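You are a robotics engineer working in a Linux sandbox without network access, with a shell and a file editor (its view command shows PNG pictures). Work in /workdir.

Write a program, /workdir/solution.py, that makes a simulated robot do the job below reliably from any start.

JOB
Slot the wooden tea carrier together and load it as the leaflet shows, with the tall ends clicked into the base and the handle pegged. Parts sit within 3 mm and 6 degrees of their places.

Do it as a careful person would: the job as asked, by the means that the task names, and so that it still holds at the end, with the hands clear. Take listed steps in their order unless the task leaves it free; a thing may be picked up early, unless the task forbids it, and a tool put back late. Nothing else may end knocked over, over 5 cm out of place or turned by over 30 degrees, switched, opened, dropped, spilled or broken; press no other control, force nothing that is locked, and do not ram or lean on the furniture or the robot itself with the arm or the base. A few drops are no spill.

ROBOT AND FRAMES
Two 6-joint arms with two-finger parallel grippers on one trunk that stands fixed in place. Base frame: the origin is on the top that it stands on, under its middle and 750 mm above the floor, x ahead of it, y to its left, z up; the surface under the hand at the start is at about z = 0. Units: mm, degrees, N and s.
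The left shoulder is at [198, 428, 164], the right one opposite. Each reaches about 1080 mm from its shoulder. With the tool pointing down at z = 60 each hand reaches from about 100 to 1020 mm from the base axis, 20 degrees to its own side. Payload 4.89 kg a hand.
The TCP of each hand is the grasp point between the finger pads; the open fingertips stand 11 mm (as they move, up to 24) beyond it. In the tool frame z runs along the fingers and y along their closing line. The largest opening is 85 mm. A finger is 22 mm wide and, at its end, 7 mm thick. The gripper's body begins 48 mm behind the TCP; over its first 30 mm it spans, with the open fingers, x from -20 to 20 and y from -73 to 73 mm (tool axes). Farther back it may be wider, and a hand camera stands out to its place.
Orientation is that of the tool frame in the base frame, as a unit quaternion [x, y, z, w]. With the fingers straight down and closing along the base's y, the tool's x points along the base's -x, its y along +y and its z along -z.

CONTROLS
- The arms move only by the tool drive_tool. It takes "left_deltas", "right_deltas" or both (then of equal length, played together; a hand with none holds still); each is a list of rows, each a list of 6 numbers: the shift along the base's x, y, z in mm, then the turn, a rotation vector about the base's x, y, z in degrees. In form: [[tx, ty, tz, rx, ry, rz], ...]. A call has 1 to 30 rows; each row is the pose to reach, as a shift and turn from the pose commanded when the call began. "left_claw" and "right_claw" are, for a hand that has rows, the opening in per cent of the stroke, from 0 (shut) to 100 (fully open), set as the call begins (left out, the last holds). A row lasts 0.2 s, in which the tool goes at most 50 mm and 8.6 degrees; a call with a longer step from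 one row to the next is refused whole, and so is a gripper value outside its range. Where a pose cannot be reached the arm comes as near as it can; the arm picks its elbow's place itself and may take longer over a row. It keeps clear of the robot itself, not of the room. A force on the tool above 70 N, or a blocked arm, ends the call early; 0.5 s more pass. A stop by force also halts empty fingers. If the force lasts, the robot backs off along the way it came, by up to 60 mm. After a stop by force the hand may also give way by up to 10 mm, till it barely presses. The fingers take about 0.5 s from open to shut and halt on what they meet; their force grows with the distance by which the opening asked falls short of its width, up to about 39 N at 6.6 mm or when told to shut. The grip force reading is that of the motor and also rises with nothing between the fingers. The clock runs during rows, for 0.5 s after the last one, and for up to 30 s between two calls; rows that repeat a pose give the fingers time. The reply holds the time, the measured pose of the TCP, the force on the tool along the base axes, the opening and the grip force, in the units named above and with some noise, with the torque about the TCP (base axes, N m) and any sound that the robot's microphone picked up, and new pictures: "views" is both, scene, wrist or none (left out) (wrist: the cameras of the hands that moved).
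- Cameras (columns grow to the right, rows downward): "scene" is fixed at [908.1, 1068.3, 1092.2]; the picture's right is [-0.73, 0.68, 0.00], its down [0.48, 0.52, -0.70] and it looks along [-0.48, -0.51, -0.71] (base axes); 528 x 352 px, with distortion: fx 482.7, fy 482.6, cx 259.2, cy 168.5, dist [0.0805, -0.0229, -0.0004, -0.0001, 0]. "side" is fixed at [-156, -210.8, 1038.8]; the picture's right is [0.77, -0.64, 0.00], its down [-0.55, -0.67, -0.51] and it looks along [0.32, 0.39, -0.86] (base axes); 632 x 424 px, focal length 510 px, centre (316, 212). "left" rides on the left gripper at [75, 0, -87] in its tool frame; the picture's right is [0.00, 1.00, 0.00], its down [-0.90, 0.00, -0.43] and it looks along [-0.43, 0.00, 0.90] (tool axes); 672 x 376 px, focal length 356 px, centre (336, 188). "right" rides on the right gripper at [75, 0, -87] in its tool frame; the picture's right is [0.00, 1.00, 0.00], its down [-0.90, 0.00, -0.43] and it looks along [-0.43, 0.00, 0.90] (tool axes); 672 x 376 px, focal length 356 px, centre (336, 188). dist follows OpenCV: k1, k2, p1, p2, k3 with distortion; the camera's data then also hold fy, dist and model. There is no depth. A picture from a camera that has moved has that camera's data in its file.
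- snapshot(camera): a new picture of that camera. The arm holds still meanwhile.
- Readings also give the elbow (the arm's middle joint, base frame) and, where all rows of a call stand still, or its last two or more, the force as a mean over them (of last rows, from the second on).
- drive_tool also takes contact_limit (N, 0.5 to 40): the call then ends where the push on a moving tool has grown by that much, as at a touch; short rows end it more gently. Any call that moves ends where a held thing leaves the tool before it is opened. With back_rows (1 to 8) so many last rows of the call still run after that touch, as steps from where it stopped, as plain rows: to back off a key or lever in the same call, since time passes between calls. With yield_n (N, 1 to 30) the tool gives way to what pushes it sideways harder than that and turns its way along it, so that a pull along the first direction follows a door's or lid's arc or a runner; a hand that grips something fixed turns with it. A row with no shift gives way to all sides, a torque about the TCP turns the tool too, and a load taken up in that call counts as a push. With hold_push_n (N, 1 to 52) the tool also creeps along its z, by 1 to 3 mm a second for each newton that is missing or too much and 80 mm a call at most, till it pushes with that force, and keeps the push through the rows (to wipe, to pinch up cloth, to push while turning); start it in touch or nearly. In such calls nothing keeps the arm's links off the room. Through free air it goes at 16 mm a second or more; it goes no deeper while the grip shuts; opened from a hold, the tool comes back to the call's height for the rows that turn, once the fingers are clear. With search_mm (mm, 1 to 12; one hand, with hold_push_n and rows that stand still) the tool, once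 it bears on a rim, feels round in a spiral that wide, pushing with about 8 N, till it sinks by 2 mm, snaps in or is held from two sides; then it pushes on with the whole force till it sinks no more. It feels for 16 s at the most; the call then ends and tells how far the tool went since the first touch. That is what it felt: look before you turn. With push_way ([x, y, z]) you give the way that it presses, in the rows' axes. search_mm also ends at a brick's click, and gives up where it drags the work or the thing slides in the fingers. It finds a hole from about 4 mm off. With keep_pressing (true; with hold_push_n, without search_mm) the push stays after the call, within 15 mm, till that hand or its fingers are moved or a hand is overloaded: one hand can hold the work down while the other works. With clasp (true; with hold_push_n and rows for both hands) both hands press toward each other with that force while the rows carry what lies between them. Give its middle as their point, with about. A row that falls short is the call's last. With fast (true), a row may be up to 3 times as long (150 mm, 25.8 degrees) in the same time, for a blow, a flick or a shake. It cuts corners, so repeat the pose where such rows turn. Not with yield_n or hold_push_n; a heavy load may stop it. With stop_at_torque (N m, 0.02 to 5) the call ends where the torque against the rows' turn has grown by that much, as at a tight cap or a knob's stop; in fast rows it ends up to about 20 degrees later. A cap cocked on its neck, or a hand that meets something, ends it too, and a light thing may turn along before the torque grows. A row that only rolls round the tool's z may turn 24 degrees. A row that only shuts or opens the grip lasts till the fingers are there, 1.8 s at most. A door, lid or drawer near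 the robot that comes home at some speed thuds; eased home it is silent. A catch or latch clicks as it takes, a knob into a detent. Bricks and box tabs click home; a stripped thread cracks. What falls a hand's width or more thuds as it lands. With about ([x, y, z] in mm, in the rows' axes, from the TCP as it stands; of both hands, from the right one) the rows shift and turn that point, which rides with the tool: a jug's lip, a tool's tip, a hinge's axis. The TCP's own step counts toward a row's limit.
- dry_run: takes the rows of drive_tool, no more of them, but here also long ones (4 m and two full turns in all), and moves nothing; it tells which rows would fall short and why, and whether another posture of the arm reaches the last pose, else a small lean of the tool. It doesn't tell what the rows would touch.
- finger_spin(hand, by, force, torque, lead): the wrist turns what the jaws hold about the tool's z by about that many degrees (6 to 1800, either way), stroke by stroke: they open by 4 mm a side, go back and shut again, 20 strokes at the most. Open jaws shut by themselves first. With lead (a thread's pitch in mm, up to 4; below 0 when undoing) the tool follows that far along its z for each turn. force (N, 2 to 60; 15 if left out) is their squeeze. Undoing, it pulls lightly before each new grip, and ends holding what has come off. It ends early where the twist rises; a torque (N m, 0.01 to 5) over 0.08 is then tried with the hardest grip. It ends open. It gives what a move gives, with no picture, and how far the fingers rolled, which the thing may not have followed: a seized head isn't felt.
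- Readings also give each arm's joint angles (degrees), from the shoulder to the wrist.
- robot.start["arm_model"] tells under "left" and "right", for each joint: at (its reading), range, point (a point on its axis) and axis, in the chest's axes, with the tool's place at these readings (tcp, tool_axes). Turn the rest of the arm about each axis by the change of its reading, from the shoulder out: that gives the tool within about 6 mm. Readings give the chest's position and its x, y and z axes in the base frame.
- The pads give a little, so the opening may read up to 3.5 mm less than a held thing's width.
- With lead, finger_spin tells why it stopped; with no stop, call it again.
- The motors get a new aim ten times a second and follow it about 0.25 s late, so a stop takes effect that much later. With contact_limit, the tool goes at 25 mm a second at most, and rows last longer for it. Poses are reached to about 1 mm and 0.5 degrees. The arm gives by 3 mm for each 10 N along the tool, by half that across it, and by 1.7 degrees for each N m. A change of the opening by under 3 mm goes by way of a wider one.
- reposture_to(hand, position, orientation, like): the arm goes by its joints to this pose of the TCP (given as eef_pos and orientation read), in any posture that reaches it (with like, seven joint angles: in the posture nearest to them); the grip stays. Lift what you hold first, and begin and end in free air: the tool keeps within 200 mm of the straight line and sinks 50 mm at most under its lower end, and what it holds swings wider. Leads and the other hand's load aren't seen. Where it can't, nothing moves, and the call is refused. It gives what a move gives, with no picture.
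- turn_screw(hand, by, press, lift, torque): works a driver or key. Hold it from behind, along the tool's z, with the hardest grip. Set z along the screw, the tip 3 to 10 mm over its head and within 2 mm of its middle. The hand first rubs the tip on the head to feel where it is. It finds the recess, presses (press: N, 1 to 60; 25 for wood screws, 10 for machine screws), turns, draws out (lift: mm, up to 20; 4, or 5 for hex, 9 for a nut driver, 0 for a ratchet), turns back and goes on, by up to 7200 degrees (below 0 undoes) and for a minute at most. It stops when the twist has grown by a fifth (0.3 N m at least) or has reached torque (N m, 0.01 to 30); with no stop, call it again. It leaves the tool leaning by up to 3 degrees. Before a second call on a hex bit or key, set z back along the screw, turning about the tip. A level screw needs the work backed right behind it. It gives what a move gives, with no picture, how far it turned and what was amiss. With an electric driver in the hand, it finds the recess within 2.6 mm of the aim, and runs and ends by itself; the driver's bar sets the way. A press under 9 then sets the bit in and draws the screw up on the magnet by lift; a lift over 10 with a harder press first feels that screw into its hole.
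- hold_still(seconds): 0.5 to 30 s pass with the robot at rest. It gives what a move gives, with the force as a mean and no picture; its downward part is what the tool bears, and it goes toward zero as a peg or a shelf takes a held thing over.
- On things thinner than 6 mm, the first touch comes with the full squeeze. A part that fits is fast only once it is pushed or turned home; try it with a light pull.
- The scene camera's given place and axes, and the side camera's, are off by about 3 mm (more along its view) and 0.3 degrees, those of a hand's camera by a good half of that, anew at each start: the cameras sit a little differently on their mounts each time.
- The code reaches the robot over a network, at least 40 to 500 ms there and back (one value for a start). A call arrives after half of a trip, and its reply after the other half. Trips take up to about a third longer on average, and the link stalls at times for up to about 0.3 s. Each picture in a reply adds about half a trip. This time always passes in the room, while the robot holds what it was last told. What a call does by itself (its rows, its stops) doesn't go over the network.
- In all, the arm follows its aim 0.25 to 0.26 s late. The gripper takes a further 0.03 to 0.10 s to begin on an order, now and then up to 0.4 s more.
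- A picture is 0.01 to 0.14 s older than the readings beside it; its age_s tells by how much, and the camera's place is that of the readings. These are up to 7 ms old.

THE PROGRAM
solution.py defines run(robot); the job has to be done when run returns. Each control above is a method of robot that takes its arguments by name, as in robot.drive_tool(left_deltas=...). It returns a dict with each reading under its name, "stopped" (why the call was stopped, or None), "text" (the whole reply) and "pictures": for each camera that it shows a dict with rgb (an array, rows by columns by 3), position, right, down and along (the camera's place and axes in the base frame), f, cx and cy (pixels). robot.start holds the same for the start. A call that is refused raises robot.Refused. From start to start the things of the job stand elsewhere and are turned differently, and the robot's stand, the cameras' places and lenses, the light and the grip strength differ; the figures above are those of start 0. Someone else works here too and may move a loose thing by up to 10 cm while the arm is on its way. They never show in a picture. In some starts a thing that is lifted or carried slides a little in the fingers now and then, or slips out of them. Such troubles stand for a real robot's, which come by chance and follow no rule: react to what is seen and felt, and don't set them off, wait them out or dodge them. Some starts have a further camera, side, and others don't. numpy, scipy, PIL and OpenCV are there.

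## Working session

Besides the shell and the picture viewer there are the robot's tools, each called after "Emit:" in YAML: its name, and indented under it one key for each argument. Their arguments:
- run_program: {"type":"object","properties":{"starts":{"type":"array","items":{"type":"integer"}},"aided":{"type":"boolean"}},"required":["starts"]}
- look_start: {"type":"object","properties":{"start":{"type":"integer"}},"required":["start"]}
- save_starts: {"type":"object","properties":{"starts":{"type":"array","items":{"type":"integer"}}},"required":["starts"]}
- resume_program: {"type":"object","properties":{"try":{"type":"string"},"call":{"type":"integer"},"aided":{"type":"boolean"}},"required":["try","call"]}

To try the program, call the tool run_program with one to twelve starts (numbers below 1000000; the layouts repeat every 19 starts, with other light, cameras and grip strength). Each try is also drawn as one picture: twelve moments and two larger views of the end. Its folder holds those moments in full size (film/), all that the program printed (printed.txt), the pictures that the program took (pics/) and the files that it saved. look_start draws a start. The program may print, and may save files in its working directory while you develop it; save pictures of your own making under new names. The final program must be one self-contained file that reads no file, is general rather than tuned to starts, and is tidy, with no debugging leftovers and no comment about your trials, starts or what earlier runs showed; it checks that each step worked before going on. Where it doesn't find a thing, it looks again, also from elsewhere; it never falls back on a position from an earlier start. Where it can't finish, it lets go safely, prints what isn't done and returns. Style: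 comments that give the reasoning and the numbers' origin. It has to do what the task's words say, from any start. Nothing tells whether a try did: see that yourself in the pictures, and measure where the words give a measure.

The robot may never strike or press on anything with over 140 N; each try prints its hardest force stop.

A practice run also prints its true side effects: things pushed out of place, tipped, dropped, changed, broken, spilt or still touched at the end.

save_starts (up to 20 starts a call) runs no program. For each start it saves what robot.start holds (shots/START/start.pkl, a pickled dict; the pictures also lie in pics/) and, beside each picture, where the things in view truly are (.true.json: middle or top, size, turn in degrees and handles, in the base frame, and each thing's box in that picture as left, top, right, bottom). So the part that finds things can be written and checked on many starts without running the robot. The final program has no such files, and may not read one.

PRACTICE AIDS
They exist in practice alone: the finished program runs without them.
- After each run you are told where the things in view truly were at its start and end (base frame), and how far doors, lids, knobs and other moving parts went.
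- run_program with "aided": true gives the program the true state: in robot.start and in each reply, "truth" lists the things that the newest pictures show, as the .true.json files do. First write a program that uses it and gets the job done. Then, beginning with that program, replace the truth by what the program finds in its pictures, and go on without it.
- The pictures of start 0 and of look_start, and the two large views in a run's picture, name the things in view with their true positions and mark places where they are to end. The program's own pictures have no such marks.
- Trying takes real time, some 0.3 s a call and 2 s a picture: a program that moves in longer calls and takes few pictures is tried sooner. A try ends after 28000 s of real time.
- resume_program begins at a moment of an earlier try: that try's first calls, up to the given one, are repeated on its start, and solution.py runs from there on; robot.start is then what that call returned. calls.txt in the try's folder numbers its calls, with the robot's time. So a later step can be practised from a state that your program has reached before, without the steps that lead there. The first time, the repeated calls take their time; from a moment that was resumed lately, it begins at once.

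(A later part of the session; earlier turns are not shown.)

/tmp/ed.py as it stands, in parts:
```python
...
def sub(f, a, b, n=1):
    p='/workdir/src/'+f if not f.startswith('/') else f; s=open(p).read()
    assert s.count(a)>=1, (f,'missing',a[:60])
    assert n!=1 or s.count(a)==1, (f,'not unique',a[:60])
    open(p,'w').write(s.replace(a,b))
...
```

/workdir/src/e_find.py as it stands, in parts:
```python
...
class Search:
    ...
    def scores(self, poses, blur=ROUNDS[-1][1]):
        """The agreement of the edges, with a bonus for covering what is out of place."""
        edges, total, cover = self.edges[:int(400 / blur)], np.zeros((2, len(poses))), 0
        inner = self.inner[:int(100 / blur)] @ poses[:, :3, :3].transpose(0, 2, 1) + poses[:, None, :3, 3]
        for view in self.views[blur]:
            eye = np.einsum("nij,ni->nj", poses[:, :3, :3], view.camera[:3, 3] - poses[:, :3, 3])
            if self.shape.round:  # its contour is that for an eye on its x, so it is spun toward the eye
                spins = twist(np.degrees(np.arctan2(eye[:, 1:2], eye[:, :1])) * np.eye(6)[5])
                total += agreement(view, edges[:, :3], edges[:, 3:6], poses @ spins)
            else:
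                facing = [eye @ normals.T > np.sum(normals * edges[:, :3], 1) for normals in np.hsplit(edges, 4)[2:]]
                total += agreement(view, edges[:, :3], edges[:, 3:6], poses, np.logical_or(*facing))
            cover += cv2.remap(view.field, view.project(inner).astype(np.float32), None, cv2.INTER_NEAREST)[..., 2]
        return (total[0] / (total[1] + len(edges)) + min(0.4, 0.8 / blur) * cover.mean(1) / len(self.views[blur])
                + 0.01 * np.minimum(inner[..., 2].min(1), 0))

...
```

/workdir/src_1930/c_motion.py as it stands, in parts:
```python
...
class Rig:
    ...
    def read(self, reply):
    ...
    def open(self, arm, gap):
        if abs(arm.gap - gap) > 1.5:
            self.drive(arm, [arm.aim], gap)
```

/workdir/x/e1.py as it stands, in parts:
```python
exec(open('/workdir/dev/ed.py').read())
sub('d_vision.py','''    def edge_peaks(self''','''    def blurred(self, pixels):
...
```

```bash
cd /workdir && cat src/d_vision.py; cat src/b_arms.py
```

```text
# ---------------------------------------------------------------------------------------------
# Seeing: edge models fitted to the hand cameras' pictures
# ---------------------------------------------------------------------------------------------

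LINEAR = ((np.arange(256) / 255) ** 2.2).astype(np.float32)  # grey levels as light


def edge_field(rgb):
    """Edge directions as doubled angles, so that an edge's two polarities agree. Contrast is
    relative, for shaded parts to count, and saturates well above the picture's grain."""
    levels = cv2.GaussianBlur(np.log(rgb.astype(np.float32) + 14), (0, 0), 0.8)
    gx, gy = (cv2.Sobel(levels, -1, *order, ksize=3) / 8 for order in ((1, 0), (0, 1)))
    xx, yy, xy = (np.sum(a * b, 2) for a, b in ((gx, gx), (gy, gy), (gx, gy)))
    floor = max(0.06 ** 2, 9 * np.median(xx + yy))
    return np.dstack([xx - yy, 2 * xy]) / (xx + yy + floor)[..., None]


class Sight:
    """What a hand's camera can see from a tool pose, with both arms in its way."""

    def __init__(self, arm, other, tool, q, picture):
        self.arm, self.mount, self.correction = arm, tool @ arm.lens, arm.eye
        self.f, self.size = picture["f"], np.array(picture["rgb"].shape[1::-1])
        self.centre = np.array([picture["cx"], picture["cy"]]) - 0.5  # as an array index
        self.hands = [Thing(hand_shape(round(arm.gap)), tool),
                      Thing(hand_shape(round(other.gap)), other.tool)]
        self.links = np.concatenate(arm.link_balls(q)[0][:3] + other.link_balls(other.q)[0], 1)[0]

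    @property
    def camera(self):
        return self.mount @ self.correction

    def project(self, points):
        """Array indices (column, row) of points; far outside for those behind the camera."""
        local = apply(inv(self.camera), points)
        return self.centre + self.f * local[..., :2] / np.maximum(local[..., 2:], 1e-3)

    def inside(self, pixels, border=2):
        return np.all((pixels > border) & (pixels < self.size - 1 - border), -1)

    def sees(self, points, things, own=None):
        """Which points are in the picture and not behind the robot or one of the things."""
        seen = self.inside(self.project(points), 5)
        seen[seen] = in_sight(self.camera[:3, 3], points[seen], [*self.hands, *things], self.links, own)
        return seen


class View(Sight):
    """A hand camera's picture."""

    def __init__(self, arm, other, picture):
        super().__init__(arm, other, arm.tool, arm.q, picture)
        self.rgb = np.ascontiguousarray(picture["rgb"])
        self.light = LINEAR[self.rgb]
        self.field = edge_field(self.rgb)

    def blurred(self, pixels):
        view = copy.copy(self)
        view.field = cv2.GaussianBlur(self.field, (0, 0), pixels)
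        return view

    def edge_peaks(self, pixels, normals, reach):
        """Along each normal, the offsets and strengths of the four clearest colour steps."""
        offsets = np.arange(-reach - 1.5, reach + 1.6, 0.5)
        grid = pixels[:, None] + offsets[:, None] * normals[:, None]
        along = normals[:, None, ::-1] * (1, -1)
        profile = sum(cv2.remap(self.light, (grid + k * along).astype(np.float32), None,
                                cv2.INTER_CUBIC, borderMode=cv2.BORDER_REPLICATE) for k in (-1, 0, 1)) / 3
        profile = np.maximum(profile, 0)
        # A step is placed in linear light, where blur does not shift it, and weighed in grey levels.
        rise = norm(profile[:, 2:] - profile[:, :-2])
        grey = norm(np.sqrt(profile[:, 2:] + 0.002) - np.sqrt(profile[:, :-2] + 0.002))
        before, at, after = rise[:, :-2], rise[:, 1:-1], rise[:, 2:]
        strength = np.where((at >= before) & (at > after), grey[:, 1:-1], 0)
        where = offsets[2:-2] + 0.25 * (before - after) / np.minimum(before - 2 * at + after, -1e-9)
        best = np.argsort(-strength, 1)[:, :4]
        return np.take_along_axis(where, best, 1), np.take_along_axis(strength, best, 1)


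def in_sight(eye, points, things, balls, own=None):
    """Which points the eye sees past the things and the balls. The points lie on `own`."""
    seen = np.ones(len(points), bool)
    rays = points - eye
    lengths = norm(rays)
    rays = rays / lengths[:, None]

    def passing(centres):
        """How near each ray comes to each centre."""
        ahead = (centres - eye) @ rays.T
        nearest = np.clip(ahead, 0, lengths)
        return np.sqrt(np.maximum(norm(centres - eye)[:, None] ** 2 - nearest * (2 * ahead - nearest), 0))

    if len(balls):
        seen &= np.all(passing(balls[:, :3]) > balls[:, 3:], 0)
    for thing in things:
        near = seen & (passing(thing.middle[None])[0] < thing.shape.radius)
        if near.any():
            to_thing = inv(thing.pose)
            local = apply(to_thing, eye), apply(to_thing, points[near])
            grow = 1.5 if thing is not own else -4.0 if thing.shape.round else -1.0
            seen[near] = ~np.any([solid.hides(*local, grow) for solid in thing.shape.solids], 0)
    return seen


def edges_in(view, members, things):
    """Points and tangents of the members' edges that the view shows apart from each other."""
    found = []
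    for number, thing in enumerate(members):
        points, tangents, edge = thing.shape.edges_seen_from(apply(inv(thing.pose), view.camera[:3, 3]))
        # A peg's shaft is dark, and does not show against the table.
        seen = (points[:, 2] > PEG_SHAFT) | (thing.shape is not PEG or thing.pose[2, 3] > 60)
        points = apply(thing.pose, points)
        seen &= view.sees(points, {*things, *members}, thing)
        found.append(np.c_[points, tangents @ thing.pose[:3, :3].T, edge + 1000 * number][seen])
    found = np.vstack(found)
    pixels = view.project(found[:, :3])
    ahead = view.project(found[:, :3] + found[:, 3:6]) - pixels
    scale = view.f / norm(found[:, :3] - view.camera[:3, 3])
    keep = norm(ahead) > 0.25 * scale  # not seen end-on
    return found[keep, :3], found[keep, 3:6], found[keep, 6]


def picture_normals(view, points, tangents):
    pixels = view.project(points)
    return pixels, unit(view.project(points + tangents) - pixels)[..., ::-1] * (1, -1)


class Body:
    """Things that move as one in a fit. `spread` is how far they may be off: shifts and turns
    in the axes of `frame`. Riders move along, but their edges do not count."""

    def __init__(self, members, spread=(1,) * 6, frame=None, riders=()):
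        self.members, self.spread = members, np.maximum(spread, 1e-3)
        # Rebuilt from six numbers, since rounding errors in a rotation would grow from fit to fit.
        self.frame = self.prior = twist(untwist(members[0].pose if frame is None else frame))
        self.offsets = {thing: twist(untwist(inv(self.frame) @ thing.pose)) for thing in (*members, *riders)}

    def shift(self, step):
        self.place(self.frame @ twist(step))

    def place(self, frame):
        self.frame = frame
        for thing, offset in self.offsets.items():
            thing.pose = frame @ offset


def levelled(group):
    """The body of the carrier or of a rack, set flat on the table. In a fit it may rise by
    about 1 mm, as the arms' readings are off by that much from place to place."""
    loose = [thing for thing in group if thing.shape.round or thing.shape is BAR]
    body = Body([thing for thing in group if thing not in loose], [4, 4, 1, 0.1, 0.1, 2], riders=loose)
    body.prior = pose(*body.frame[:2, 3], 0, yaw_of(body.frame))
    body.place(body.prior)
    return body


class Mount:
    """Views whose cameras move as one in a fit, by about so many mm and degrees."""

    def __init__(self, views, shift=2.0, turn=0.35):  # what mounts and readings are off by
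        self.views, self.spread = views, np.repeat([shift, turn], 3)
        self.frame = self.prior = np.eye(4)

    def shift(self, step):
        self.frame = self.frame @ twist(step)
        for view in self.views:
            view.correction = view.correction @ twist(step)


def mounts_for(views, arm):
    """Lets each view shift by itself, so that it tells only how things stand to each other. The
    views of `arm` stay nearly as they are: they tie the things to that arm's readings."""
    return [Mount([view], 0.2, 0.05) if view.arm is arm else Mount([view]) for view in views]


def fit(views, bodies, things, mounts=(), doubt=(2.0, 1.0, 0.5)):
    """Moves the bodies and the mounts until the bodies' edges lie on those in the views. `doubt`
    is how many pixels the edges may be off, round by round."""
    movers = [*bodies, *mounts]
    spread = np.concatenate([mover.spread for mover in movers])
    for blur in doubt:
        sightings = []
        for body, view in itertools.product(bodies, views):
            points, tangents, edges = edges_in(view, body.members, things)
            if len(points):
                pixels, normals = picture_normals(view, points, tangents)
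                offsets, strengths = view.edge_peaks(pixels, normals, np.ceil(2.5 * blur + 0.5))
                sightings.append((body, view, apply(inv(body.frame), points), normals,
                                  np.sum(pixels * normals, 1)[:, None] + offsets,
                                  strengths ** 2 / (strengths ** 2 + 0.04 ** 2) * (strengths + 0.1),
                                  crowded(pixels, normals, edges)))
        for _ in range(6):
            off = np.concatenate([untwist(inv(mover.prior) @ mover.frame) for mover in movers])
            normal, right = np.diag(spread ** -2.0), -off / spread ** 2
            for body, view, local, normals, peaks, strengths, crowd in sightings:
                to_camera = inv(view.camera) @ body.frame
                seen = apply(to_camera, local)
                pixels = view.centre + view.f * seen[:, :2] / seen[:, 2:]
                misses = peaks - np.sum(pixels * normals, 1)[:, None]
                likely = strengths * np.exp(-0.5 * (misses / blur) ** 2)
                miss = np.take_along_axis(misses, likely.argmax(1)[:, None], 1)[:, 0]
                weight = likely.max(1) / (likely.max(1) + 0.05) * np.where(crowd, 0.15, 1) / (0.3 + blur) ** 2
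                slope = view.f / seen[:, 2:] * np.c_[normals, -np.sum(normals * seen[:, :2], 1) / seen[:, 2]]
                in_body = slope @ to_camera[:3, :3]
                rows = np.zeros((len(miss), len(movers), 6))
                rows[:, movers.index(body)] = np.c_[in_body, np.radians(np.cross(local, in_body))]
                for mount in mounts:
                    if view in mount.views:
                        rows[:, movers.index(mount)] = -np.c_[slope, np.radians(np.cross(seen, slope))]
                rows = rows.reshape(len(miss), -1)
                normal += rows.T * weight @ rows
                right += rows.T @ (weight * miss)
            for mover, step in zip(movers, np.linalg.solve(normal, right).reshape(-1, 6)):
                mover.shift(step)


def crowded(pixels, normals, edges):
    """Which edge points have another edge running beside them, too near to tell the two apart."""
    first, second = cKDTree(pixels).query_pairs(7, output_type="ndarray").T
    beside = ((edges[first] != edges[second]) & (np.abs(np.sum(normals[first] * normals[second], 1)) > 0.95)
              & (np.abs(np.sum((pixels[first] - pixels[second]) * normals[first], 1)) < 2.2)
              & (np.abs(np.sum((pixels[first] - pixels[second]) * normals[first], 1)) > 0.5))
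    return np.isin(np.arange(len(pixels)), np.r_[first[beside], second[beside]])


def agreement(view, points, tangents, changes, shown=True):
    """How well the picture's edges run along the given ones after each of the pose changes:
    the sum over the points that are shown and in the picture, from -1 to 1 each, and their number."""
    sums, counts = np.zeros((2, len(changes)))
    shown = np.broadcast_to(shown, (len(changes), len(points)))
    to_camera = (inv(view.camera) @ changes).astype(np.float32)
    points, tangents = np.c_[points, np.ones(len(points))].T.astype(np.float32), tangents.T.astype(np.float32)
    for start in range(0, len(changes), 2000):
        part = np.s_[start:start + 2000]
        p, t = to_camera[part, :3] @ points, to_camera[part, :3, :3] @ tangents
        depth = np.maximum(p[:, 2], 1e-3)
        u, v = p[:, 0] / depth, p[:, 1] / depth
        du, dv = t[:, 0] - u * t[:, 2], t[:, 1] - v * t[:, 2]
        u, v = (np.float32(c) + np.float32(view.f) * w for c, w in zip(view.centre, (u, v)))
        found = cv2.remap(view.field, u, v, cv2.INTER_LINEAR)
        seen = shown[part] & (u > 0) & (u < view.size[0] - 1) & (v > 0) & (v < view.size[1] - 1)
        sums[part] = np.sum(seen * (found[..., 0] * (dv * dv - du * du) - found[..., 1] * 2 * du * dv)
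                            / (du * du + dv * dv + 1e-6), 1)
        counts[part] = np.sum(seen, 1)
    return sums, counts


def grid_of(ranges, steps):
    """Pose changes on a grid: six half-ranges and steps, for shifts and turns."""
    axes = [np.arange(-(r // s), r // s + 0.5) * s if r else [0.0] for r, s in zip(ranges, steps)]
    return twist(np.stack(np.meshgrid(*axes, indexing="ij"), -1).reshape(-1, 6))


def scan(views, body, things, ranges, pixels=1.5):
    """Puts the body at the pose on a grid where its edges agree best, so that a fit does not
    settle on a neighbouring edge."""
    middle = body.members[0].middle
    step = pixels * min(norm(view.camera[:3, 3] - middle) / view.f for view in views)
    lever = max(norm(t.middle - body.frame[:3, 3]) + 0.7 * t.shape.radius for t in body.members)
    changes = grid_of(ranges, [step] * 3 + [np.degrees(step / lever)] * 3)
    frames = body.frame @ changes
    total = np.zeros((2, len(frames)))
    for view in views:
        points, tangents, _ = edges_in(view, body.members, things)
        if len(points):
            few = np.s_[::1 + len(points) // 160]
            total += agreement(view.blurred(pixels / 2), points[few], tangents[few], frames @ inv(body.frame))
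    # Long edges agree as well after a shift along them, so of near equals the nearer one wins.
    scores = total[0] / (total[1] + 10) - 0.03 * norm(changes[:, :3, 3]) / max(*ranges[:3], 1)
    body.place(frames[scores.argmax()])
    body.prior = body.frame


def support(views, members, things):
    """The mean agreement of the members' edges with the views where they now stand; it tends
    to 0 where few of them are in sight."""
    total = np.zeros(2)
    for view in views:
        points, tangents, _ = edges_in(view, members, things)
        if len(points):
            total += np.ravel(agreement(view, points, tangents, np.eye(4)[None]))
    return total[0] / (total[1] + 8)


# ---------------------------------------------------------------------------------------------
# The arms: kinematics and room
# ---------------------------------------------------------------------------------------------

OPEN = 85.0  # the full stroke


def fingertip(gap):
    """How far the tips stand beyond the TCP: the pads swing on 57 mm links, from 24 to 11."""
    return 24 - 54.6 * (1 - np.sqrt(1 - ((gap / 2 - 5.2) / 57.15) ** 2))


def linkage(gap):
    """(y, z) in the tool frame of one finger's root, outer pivot and knuckle."""
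    tip = fingertip(gap)
    knuckle = np.interp(gap, (0, 30, OPEN), (56, 61, 65)), -np.interp(gap, (0, 30, OPEN), (63, 72, 86))
    return (gap / 2 + 8, tip - 42), (gap / 2 + 26, tip - 50), knuckle


@functools.cache
def hand_balls(gap):
    """The gripper with its camera as balls in the tool frame, from its silhouettes."""
    tip, (root, pivot, knuckle) = fingertip(gap), linkage(gap)
    balls = [(0, y, z, 20) for y, z in ((-7, -68), (7, -68), (-22, -80), (22, -80))]
    balls += [(25 * np.cos(a), 25 * np.sin(a), -111, 15) for a in np.arange(8) * np.pi / 4]
    balls += [(0, 0, -135, 40), (81, 0, -97, 20), (60, 0, -108, 10), (46, 0, -115, 10),
              (-39, 0, -95, 19), (-39, 0, -108, 19)]
    for side in (-1, 1):
        for x in (-7.5, 0, 7.5):
            y = side * (gap / 2 + 3.6)
            balls += balls_along([(x, y, tip - 3.6), (x, y, tip - 33)], 3.6, 8)
        for x in (-1, 1):
            y = side * (gap / 2 + 9)
            balls += balls_along([(4 * x, y, tip - 11), (4 * x, y, tip - 34)], 4.7, 8)
            path = [(8.5 * x, side * y, z) for y, z in ((18, -66), root, pivot, knuckle)]
            balls += balls_along(path, 8.5, 14)
    return np.array(balls, float)


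@functools.cache
def hand_shape(gap):
    """The gripper as solids in the tool frame, for what it hides."""
    tip, (root, pivot, knuckle) = fingertip(gap), linkage(gap)
    solids = [block(-20, 20, -28, 28, -100, -48), drum(38, -200, -97)]
    for side in (-1, 1):
        def piece(points, half):
            points = np.array(points, np.float32) * np.float32([side, 1])
            return Solid(cv2.convexHull(points)[:, 0], 0, -half, half)

        inner = gap / 2
        solids += [piece([(inner, tip), (inner + 7, tip), (inner, tip - 38), (inner + 7, tip - 38)], 11),
                   piece([(inner + y, tip - z) for y in (7, 14) for z in (5, 45)], 8),
                   piece([np.add(point, (y, z)) for point in ((18, -66), root, pivot, knuckle)
                          for y in (-7, 7) for z in (-7, 7)], 18)]
    return Shape("hand", solids)


class Arm:
    """One arm: its joints, its gripper and what that holds."""

    def __init__(self, name, model, chest):
        self.name, self.side = name, 1 if name == "right" else -1
        points = np.array(model["point"]) + chest
        self.hub = np.round(points[0])  # on the first axis, level with the shoulder
        across = unit(points[1] - points[0])
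        self.offsets = (points[[1, 3, 5]] - points[0]) @ across  # upper arm, forearm, wrist
        self.upper = np.sqrt(norm(points[3] - points[1]) ** 2 - np.diff(self.offsets)[0] ** 2)
        self.fore = norm(points[4] - points[3])
        tcp, fingers = np.array(model["tcp"]) + chest, np.array(model["tool_axes"][2])
        self.tool_length = (tcp - points[5]) @ fingers
        self.wrist = norm(tcp - self.tool_length * fingers - points[5])
        # Limits with 4 degrees to spare, and away from the stretched elbow and the straight
        # wrist, where small tool moves need large joint moves.
        self.limits = np.delete(np.array(model["range"]), 2, 0) + (4, -4)
        self.limits[2, 0], self.limits[4] = 18, (25, 155)
        self.q, self.tool, self.gap = np.zeros(6), np.eye(4), OPEN
        self.held, self.grip = None, None  # a thing, and its pose in the tool frame
        self.held_width = 0.0              # the opening when the fingers had shut on it
        self.lens = np.eye(4)              # the reported camera in the tool frame
        self.eye = np.eye(4)               # the true camera in the frame of the reported one
        self.level = 0.0                   # what to add to the heights that this arm reports

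    def frames(self, q):
        """The joints' places, the shoulder's side and the tool's poses for rows of angles."""
        a = np.radians(np.atleast_2d(q)).T[:, :, None]
        ahead = np.cos(a[0]) * X + self.side * np.sin(a[0]) * Y
        across = self.side * np.cross(Z, ahead)

        def toward(angle):
            return np.sin(angle) * ahead + np.cos(angle) * Z

        elbow = self.hub + self.upper * toward(a[1])
        wrist1 = elbow + self.fore * toward(a[1] + a[2])
        link = toward(a[1] + a[2] - a[3] + np.pi / 2)
        wrist2 = wrist1 + self.offsets[2] * across
        wrist3 = wrist2 + self.wrist * link
        z = np.sin(a[4]) * toward(a[1] + a[2] - a[3] + np.pi) + np.cos(a[4]) * across
        x = -np.cos(a[5]) * link - self.side * np.sin(a[5]) * np.cross(z, link)
        tools = np.tile(np.eye(4), (len(x), 1, 1))
        tools[:, :3] = np.stack([x, np.cross(z, x), z, wrist3 + self.tool_length * z], 2)
        return (elbow, wrist1, wrist2, wrist3, link, ahead, across), tools

    def tools(self, q):
        return self.frames(q)[1]

    def solve(self, tools):
        """Joint angles in the elbow-up posture for tool poses; NaN where there are none."""
        tools = np.asarray(tools).reshape(-1, 4, 4)
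        x, z = tools[:, :3, 0], tools[:, :3, 2]
        w = tools[:, :3, 3] - self.tool_length * z - self.hub
        with np.errstate(invalid="ignore", divide="ignore"):
            share = self.offsets[2] / norm(w[:, :2])
            share[share > 0.85] = np.nan  # the first joint would have to race here
            heading = np.arctan2(w[:, 1], w[:, 0]) - self.side * np.arcsin(share)
            ahead = np.c_[np.cos(heading), np.sin(heading), 0 * heading]
            bend = np.arccos(np.sum(z * self.side * np.cross(Z, ahead), 1))
            pitch = np.arctan2(-np.sum(z * ahead, 1), -z[:, 2])
            link = np.cos(pitch)[:, None] * ahead - np.sin(pitch)[:, None] * Z
            w = w - self.wrist * link
            out, up = np.sum(w * ahead, 1), w[:, 2]
            elbow = np.arccos((out ** 2 + up ** 2 - self.upper ** 2 - self.fore ** 2)
                              / (2 * self.upper * self.fore))
            shoulder = np.arctan2(out, up) - np.arctan2(self.fore * np.sin(elbow),
                                                        self.upper + self.fore * np.cos(elbow))
            roll = np.arctan2(-self.side * np.sum(x * np.cross(z, link), 1), -np.sum(x * link, 1))
            q = np.degrees(np.c_[self.side * heading, shoulder, elbow, shoulder + elbow - pitch,
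                                 bend, roll])
            q[:, 0] = wrap(q[:, 0])
            q[~np.all((q > self.limits[:, 0]) & (q < self.limits[:, 1]), 1)] = np.nan
        return q

    def link_balls(self, q):
        """Balls of the column, upper arm, forearm and wrist for rows of angles, and the tools.

        The radii are those of the housings and tubes as the scene camera shows them. Toward the
        elbow and the column's foot they are more, as the robot's own guard keeps further off there.
        """
        (elbow, wrist1, wrist2, wrist3, link, ahead, across), tools = self.frames(q)
        hub, z = self.hub + 0 * elbow, tools[:, :3, 2]
        outer, inner = self.offsets[0] * across, self.offsets[1] * across

        def row(start, end, radius, count):
            centres = np.linspace(start, end, count, axis=1)
            return np.concatenate([centres, np.full((len(centres), count, 1), radius)], 2)

        cap = [row(hub + outer + 46 * across + 38 * (np.cos(a) * ahead + np.sin(a) * Z),
                   hub, 22, 1) for a in np.arange(8) * np.pi / 4]
        groups = ([row(hub * (1, 1, 0), hub * (1, 1, 0.3), 77, 2),
                   row(hub * (1, 1, 0.5), hub + 10 * Z, 64, 4)],
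                  [row(hub + 0.5 * outer, hub + outer, 62, 3), *cap,
                   row(hub + outer, elbow + outer, np.linspace(50, 74, 13)[:, None], 13),
                   row(elbow + 1.1 * outer, elbow + inner, 74, 5)],
                  [row(elbow + inner, wrist1 + inner, 42, 13),
                   row(elbow + inner, 0.8 * elbow + 0.2 * wrist1 + inner, 56, 3)],
                  [row(wrist1 - 20 * across, wrist2, 44, 6), row(wrist2 - 22 * link, wrist3, 44, 5),
                   row(wrist3 - 22 * z, wrist3 + 80 * z, 43, 5)])
        return [np.concatenate(group, 1) for group in groups], tools

    def carried_balls(self, tools, gap, load=None):
        """Balls of the gripper and of its load, (shape, pose in the tool frame), at tool poses."""
        def place(balls):
            centres = balls[:, :3] @ tools[:, :3, :3].transpose(0, 2, 1) + tools[:, None, :3, 3]
            return np.concatenate([centres, np.tile(balls[:, 3:], (len(tools), 1, 1))], 2)

        held = np.zeros((0, 4))
        if load:
            held = np.c_[apply(load[1], load[0].balls[:, :3]), load[0].balls[:, 3]]
        return place(hand_balls(round(gap))), place(held)

    @property
    def load(self):
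        return (self.held.shape, self.grip) if self.held else None

    def hold(self, thing, grip):
        self.held, self.grip, self.held_width = thing, grip, self.gap

    def bare_balls(self, q, gap):
        """Balls of the whole arm without a load, for rows of angles."""
        links, tools = self.link_balls(q)
        return np.concatenate([*links, self.carried_balls(tools, gap)[0]], 1)

    def all_balls(self, q):
        return np.vstack([self.bare_balls(q, self.gap)[0], self.carried_balls(self.tools(q), 0, self.load)[1][0]])


def gaps_between(first, second):
    """The least gap, for each configuration, between two sets of balls."""
    if not first.shape[-2] or not second.shape[-2]:
        return np.full(len(first), np.inf)
    a, b = first[..., :3], second[..., :3]
    squares = (np.sum(a * a, -1)[..., None] + np.sum(b * b, -1)[..., None, :]
               - 2 * a @ np.swapaxes(b, -1, -2))
    gaps = np.sqrt(np.maximum(squares, 0)) - first[..., 3:] - second[..., None, :, 3]
    return gaps.min((-1, -2))


def gaps_to(things, balls, enough=60.0):
    """The least gap, for each configuration, from balls to things; exact up to `enough`."""
    gaps = np.full(balls.shape[:2], enough)
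    for thing in things:
        near = norm(balls[..., :3] - thing.middle) - balls[..., 3] < thing.shape.radius + enough
        if near.any():
            found = thing.shape.distance(apply(inv(thing.pose), balls[near][:, :3]))
            gaps[near] = np.minimum(gaps[near], found - balls[near][:, 3])
    return gaps.min(1, initial=enough)
```

```bash
cd /workdir && python3 - <<'E'
exec(open('/workdir/dev/ed.py').read())
sub('src/e_find.py',"""                facing = [eye @ normals.T > np.sum(normals * edges[:, :3], 1) for normals in np.hsplit(edges, 4)[2:]]
""","""                facing = [eye @ normals.T > np.sum(normals * edges[:, :3], 1)
                          for normals in (edges[:, 6:9], edges[:, 9:12])]
""")
E
cat dev/ed.py; cat dev/off.py; cat dev/drop.py; time python3 dev/b2.py 2>&1 | tail -12
```

```text
import sys
def sub(f, a, b, n=1):
    p='/workdir/src/'+f if not f.startswith('/') else f; s=open(p).read()
    assert s.count(a)>=1, (f,'missing',a[:60])
    assert n!=1 or s.count(a)==1, (f,'not unique',a[:60])
    open(p,'w').write(s.replace(a,b))
def cut(f, a, b, new):
    "replace from a up to (not including) b"
    p='/workdir/src/'+f if not f.startswith('/') else f; s=open(p).read()
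    assert s.count(a)==1, (f,'start',s.count(a),a[:60])
    i=s.index(a); j=s.index(b,i+1) if b else len(s)
    open(p,'w').write(s[:i]+new+s[j:])
"offline access to logged states and dumps: job=state(run,call); obj=undump(run,name)"
import warnings; warnings.simplefilter('ignore')
import os; os.environ['OMP_NUM_THREADS']='1'
exec(open('/workdir/dev/vt.py').read())
import io, re
def _un(run, name):
    n=int(run.split('start')[1]); rb=FakeRobot(n%19)
    g={k:v for k,v in globals().items() if isinstance(v,(type,Shape,Thing))}; g['ROBOT']=rb
    class U(pickle.Unpickler):
        def persistent_load(s,k): return g[k]
    return U(open(f'/workdir/runs/{run}/{name}.pkl','rb')).load()
def state(run, call): return _un(run,f'state_{call}')[0]
_pics={}
def revive(run, v):
    if run not in _pics: _pics[run]={f[:-5]+'.png':np.array((lambda p:p.get('camera',p))(json.load(open(f)))['position']) for f in glob.glob(f'/workdir/runs/{run}/pics/*.json') if '.true' not in f}
    c=[f for f,p in _pics[run].items() if norm(p-v.position)<0.3]
    f=min(c,key=lambda f:abs(int(f.split('/')[-1].split('_')[0])-v.call))
    v.rgb=cv2.imread(f)[:,:,::-1].copy(); v.light=LINEAR[v.rgb]; v.field=edge_field(v.rgb); v.file=f
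def undump(run, name):
    o=_un(run,name)
    for v in o[2]: revive(run,v)
    return o
def truth_at(run, call): return load(f'/workdir/runs/{run}/truth_{call}.pkl')
def views_of(run, first=0, last=10**6, rig=None):
    "the hand pictures of a run as Views (arm gaps open), by call number"
    n=int(run.split('start')[1]); rb=FakeRobot(n%19); rig=rig or Rig(rb); views={}
    for a in rig.arms: a.tool=moved(a.tool,(420-a.tool[2,3])*Z); a.q=a.solve(a.tool)[0]
    for f in sorted(glob.glob(f'/workdir/runs/{run}/pics/*.png')):
        k=int(f.split('/')[-1].split('_')[0])
        if k==0 or k>last: continue
        arm=[a for a in rig.arms if a.name in f.split('/')[-1]][0]
        p=dict(rb.start['pictures'][arm.name]); p.update(pic_of(f))
        arm.tool=camera_pose(p)@inv(arm.lens); arm.q=arm.solve(arm.tool)[0]
        if k>=first: views[k]=View(arm,rig.other(arm),p)
    return rig,views

# ---- practice only: short jobs in which every part is dropped once ----
DROPPED, COUNT, DROPS = set(), {}, []
@wrapped(Rig, 'drive')
def _(f, s, arm, poses, opening=None, **o):
    t = arm.held
    if t and t not in DROPPED and t.shape in DROPS and opening is None:
        left = COUNT.setdefault(t, int(DICE.integers(3, 50)))
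        COUNT[t] -= len(poses)
        if COUNT[t] <= 0 or o:
            DROPPED.add(t)
            if left > 0 and not o: f(s, arm, poses[:left])
            log('DROP', t.name, t.middle); builtins.print(f'#{Counting.it.n} drop {t.name} z{t.middle[2]:.0f}')
            s.robot.drive_tool(**{arm.name + '_deltas': [[0] * 6] * 3, arm.name + '_claw': min(100, (arm.gap + 25) / .85)})
            f(s, arm, [arm.aim] * 4, 0)
            log('STILL HELD'); return f(s, arm, [arm.aim])
    return f(s, arm, poses, opening, **o)
GONE = []
@wrapped(Job, 'loose')
def _(f, s, shape): return [t for t in f(s, shape) if t not in GONE]
@wrapped(Job, 'work')
def _(f, s):
    global DICE, PATIENCE
    PATIENCE = 5
    DICE = np.random.default_rng(int(s.rig.robot.start['pictures']['left']['rgb'].sum()))
    s.eyes.survey(); Eyes.survey = lambda s: None; s.inspected = True
    menus = MENUS if 'MENUS' in globals() else [([TALL_END] * 2 + [CROSS] * 2, BOARDS), ([CROSS] * 2 + [CENTRE] + [RAIL] * 2, (CENTRE, RAIL)), ([CUP, POT, CREAMER, LID], CROCKERY), ([TALL_END] * 2 + [BAR, PEG, PEG], (BAR, PEG))]
    ORDER[:], DROPS[:] = menus[DICE.integers(len(menus))]
    if BAR not in ORDER: Job.roomy = lambda s, spare: True
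    while s.to_do():
        try: f(s)
        except Exception as e:
            log(traceback.format_exc()); print(f'ABANDON {e}'); shape = s.to_do()[0]; ORDER.remove(shape)
            GONE.extend(t for t in DROPPED if t not in s.carrier); s.lost.clear()
            if s.holder: s.finish()
            if s.holder or shape in (BAR, POT): return
The above exception was the direct cause of the following exception:

Traceback (most recent call last):
  File "/workdir/dev/b2.py", line 19, in <module>
    with mp.Pool(2) as p: R=[r for r in p.map(one,cases,1) if r]
                                        ~~~~~^^^^^^^^^^^^^
ValueError: array split does not result in an equal divisionTraceback (most recent call last):
  File "<stdin>", line 2, in <module>
  File "<string>", line 3, in sub
FileNotFoundError: [Errno 2] No such file or directory: '/workdir/src/src/e_find.py'

real	0m39.476s
user	1m13.282s
sys	0m2.785s
```

```bash
cd /workdir && python3 - <<'E'
exec(open('/workdir/dev/ed.py').read())
sub('e_find.py',"""                facing = [eye @ normals.T > np.sum(normals * edges[:, :3], 1) for normals in np.hsplit(edges, 4)[2:]]
""","""                facing = [eye @ normals.T > np.sum(normals * edges[:, :3], 1)
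                          for normals in (edges[:, 6:9], edges[:, 9:12])]
""")
E
cat dev/vt.py | head -30; time python3 dev/b2.py 2>&1 | tail -12
```

```text
import sys, glob, pickle, time
src=''.join(open(f).read() for f in sorted(glob.glob('/workdir/src/*.py')))
exec(src)
np.set_printoptions(precision=2, suppress=True, linewidth=170)
def load(f): return pickle.load(open(f,'rb'))
class FakeRobot:
    def __init__(s,n=0): s.start=load(f'/workdir/shots/{n}/start.pkl')
    class Refused(Exception): pass
def view_of(f, rig):
    d=load(f); rig.read(d['read']); p=d['pic']
    arm=min(rig.arms,key=lambda a:norm(a.tool[:3,3]-p['position']))
    arm.tool=moved(camera_pose(p)@inv(arm.lens),arm.level*Z)
    return View(arm,rig.other(arm),p)
SH={'grooved base':BASE,'tall end':TALL_END,'cross board':CROSS,'centre board':CENTRE,'side rail':RAIL,'handle bar':BAR,'locking peg':PEG,'flowered tea cup':CUP,'steel creamer':CREAMER,'blue sugar pot':POT,'blue pot lid':LID}
def draw(view, members, things=(), s=2, crop=None, gain=1.0):
    im=(255*(view.rgb[:,:,::-1]/255.)**(1/gain)).astype(np.uint8)
    im=cv2.resize(im,None,fx=s,fy=s,interpolation=cv2.INTER_CUBIC)
    P,T,E=edges_in(view,list(members),things)
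    uv=(view.project(P)+.5)*s-.5
    for p in uv: cv2.circle(im,tuple(np.round(p*8).astype(int)),6,(0,255,0),-1,cv2.LINE_AA,3)
    if crop is not None and len(uv):
        a=np.maximum(uv.min(0)-crop*s,0).astype(int); b=(uv.max(0)+crop*s).astype(int); im=im[a[1]:b[1],a[0]:b[0]]
    return np.ascontiguousarray(im[::-1,::-1])
def sheet(ims,name,width=1600):
    rows=[];row=[];w=0
    for i in ims:
        if row and w+i.shape[1]>width: rows.append(row);row=[];w=0
        row.append(i);w+=i.shape[1]+3
    rows.append(row)
    rows=[np.hstack([np.pad(i,((0,max(j.shape[0] for j in r)-i.shape[0]+3),(0,3),(0,0))) for i in r]) for r in rows]
32:57f335 peg BAD 0.30 [-126.   60.    6.] tilt 59/90
32:59f222 boar BAD 0.63 [-1.  1.  0.] tilt 179/2
32:64f158 rail BAD 0.53 [ 2. -3. -3.] tilt 0/0
32:64f305 rail BAD 0.23 [  3. -31. -18.] tilt 0/0
32:64f323 rail BAD 0.54 [ 5. -0. -0.] tilt 10/0
ok 55 of 60 cpu 6.7 scores of ok [0.32 0.42 0.71]
real	3m33.164s
user	6m43.088s
sys	0m5.830s
```

```bash
cd /workdir && ls runs | tail -14 | tr '\n' ' '; grep -h -B3 -A3 "stopped on its way" runs/033*/log.txt | cut -c1-220 | head -40; cat dev/k3.py; cat dev/kall.sh
```

```text
032_start63 032_start64 033_start65 033_start66 033_start67 033_start68 033_start69 033_start70 033_start71 033_start72 033_start73 033_start74 033_start75 033_start76 >> Trouble: the cup slipped out of the left hand.
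== step at #654 real 1205s cpu 204s
   #655 t1243 l 7  [ 211.  -274.3  238.5] F [-0.5 -0.7  0. ] gap 0.0 left joints allow a turn about the tool's z of: [240.0, -100.0] stopped in row 1 (left hand): the held thing left the tool; the commanded pose is now t
>> Trouble: the left hand was stopped on its way: stopped in row 1 (left hand): the held thing left the tool; the commanded pose is now the measured one.
== step at #655 real 1206s cpu 204s
   #656 t1245 l 7  [ 246.4 -159.8  412.5] F [ 0.3 -0.3  0.6] gap 0.0 left joints allow a turn about the tool's z of: [220.0, -120.0]
   #657 snap left
"recovery of fallen things on the kinematic stand-in: k3.py layout kind..."
__name__='x'; exec(open('/workdir/dev/k1.py').read())
import traceback
_shut=Hands.shut_on
def shut(s,plan):
    s.rig.robot.width=plan.grip.width
    if s.rig.other(plan.arm).held: out.append('HANDOVER')
    return _shut(s,plan)
Hands.shut_on=shut
def find_again(s,group,near): out.append('REFIND')
Eyes.find_again=find_again
CASES={'tal':(TALL_END,[pose(roll=90),pose(roll=-90)]),'cro':(CROSS,[pose(roll=90),pose(roll=180)]),'cen':(CENTRE,[pose(roll=90)]),'sid':(RAIL,[pose(roll=90),pose(roll=-90)]),
 'han':(BAR,[pose(),pose(roll=90)]),'peg':(PEG,[pose(pitch=85)]),'cup':(CUP,[pose(pitch=86),pose(pitch=180)]),'sug':(POT,[pose(pitch=90),pose(pitch=180)]),
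 'cre':(CREAMER,[pose(pitch=90)@pose(yaw=70),pose(pitch=180)]),'lid':(LID,[pose(pitch=140)])}
n=int(sys.argv[1]); rb=KinRobot(n); out=[]; job=Job(rb); job.eyes.survey(); rng=np.random.default_rng(n)
kinds=sys.argv[2:] or list(CASES)
for kind in kinds:
    shape,postures=CASES[kind]
    while job.to_do()[0] is not shape or job.holder or len(job.carrier)==2 and not job.roomy(0): job.step()
    for posture in postures:
        ids={id(v):v for v in globals().values() if isinstance(v,(Shape,Thing))}
        j=copy.deepcopy(job,dict(ids)); t=j.loose(shape)[0]; t.leave(); rig=j.rig
        while True:
            at=pose(*rng.uniform((120,-350),(450,450)),0,rng.uniform(0,360))@posture
            t.pose=canonical(shape,moved(at,-apply(at,shape.corners)[:,2].min()*Z))
            if gaps_to([o for o in rig.things+KEEP_OUT if o is not t],t.balls[None])[0]>10 and min(norm(t.middle[:2]-a.hub[:2]) for a in rig.arms)>220: break
        t.fallen=tilt_of(t.pose)>8; out.clear(); t0=time.time(); p0=pp(t.pose).round()
        if not t.fallen:
            for o in j.loose(shape)[1:]: rig.things.remove(o)
        for i in range(12):
            try: j.step()
            except Trouble as e: out.append(f'<<{e}>>'); j.learn_from(e)
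            except Exception: traceback.print_exc(); break
            if t in j.carrier or sum('<<' in o for o in out)>2: break
        _print(n,kind,p0,'OK' if t in j.carrier else 'FAIL',f'{time.time()-t0:.0f}s',' '.join(o for o in out if not o.startswith('(T')),flush=True)
#!/bin/bash
# kinematic job on the given layouts, two at a time
cd /workdir; printf '%s\n' "$@" | OMP_NUM_THREADS=1 xargs -P2 -I{} sh -c 'timeout ${TMO:-200} python3 dev/k1.py {} 2>&1 | tail -3 | sed "s/ (T\[[^]]*\])//g" | cut -c1-900 || true'
```

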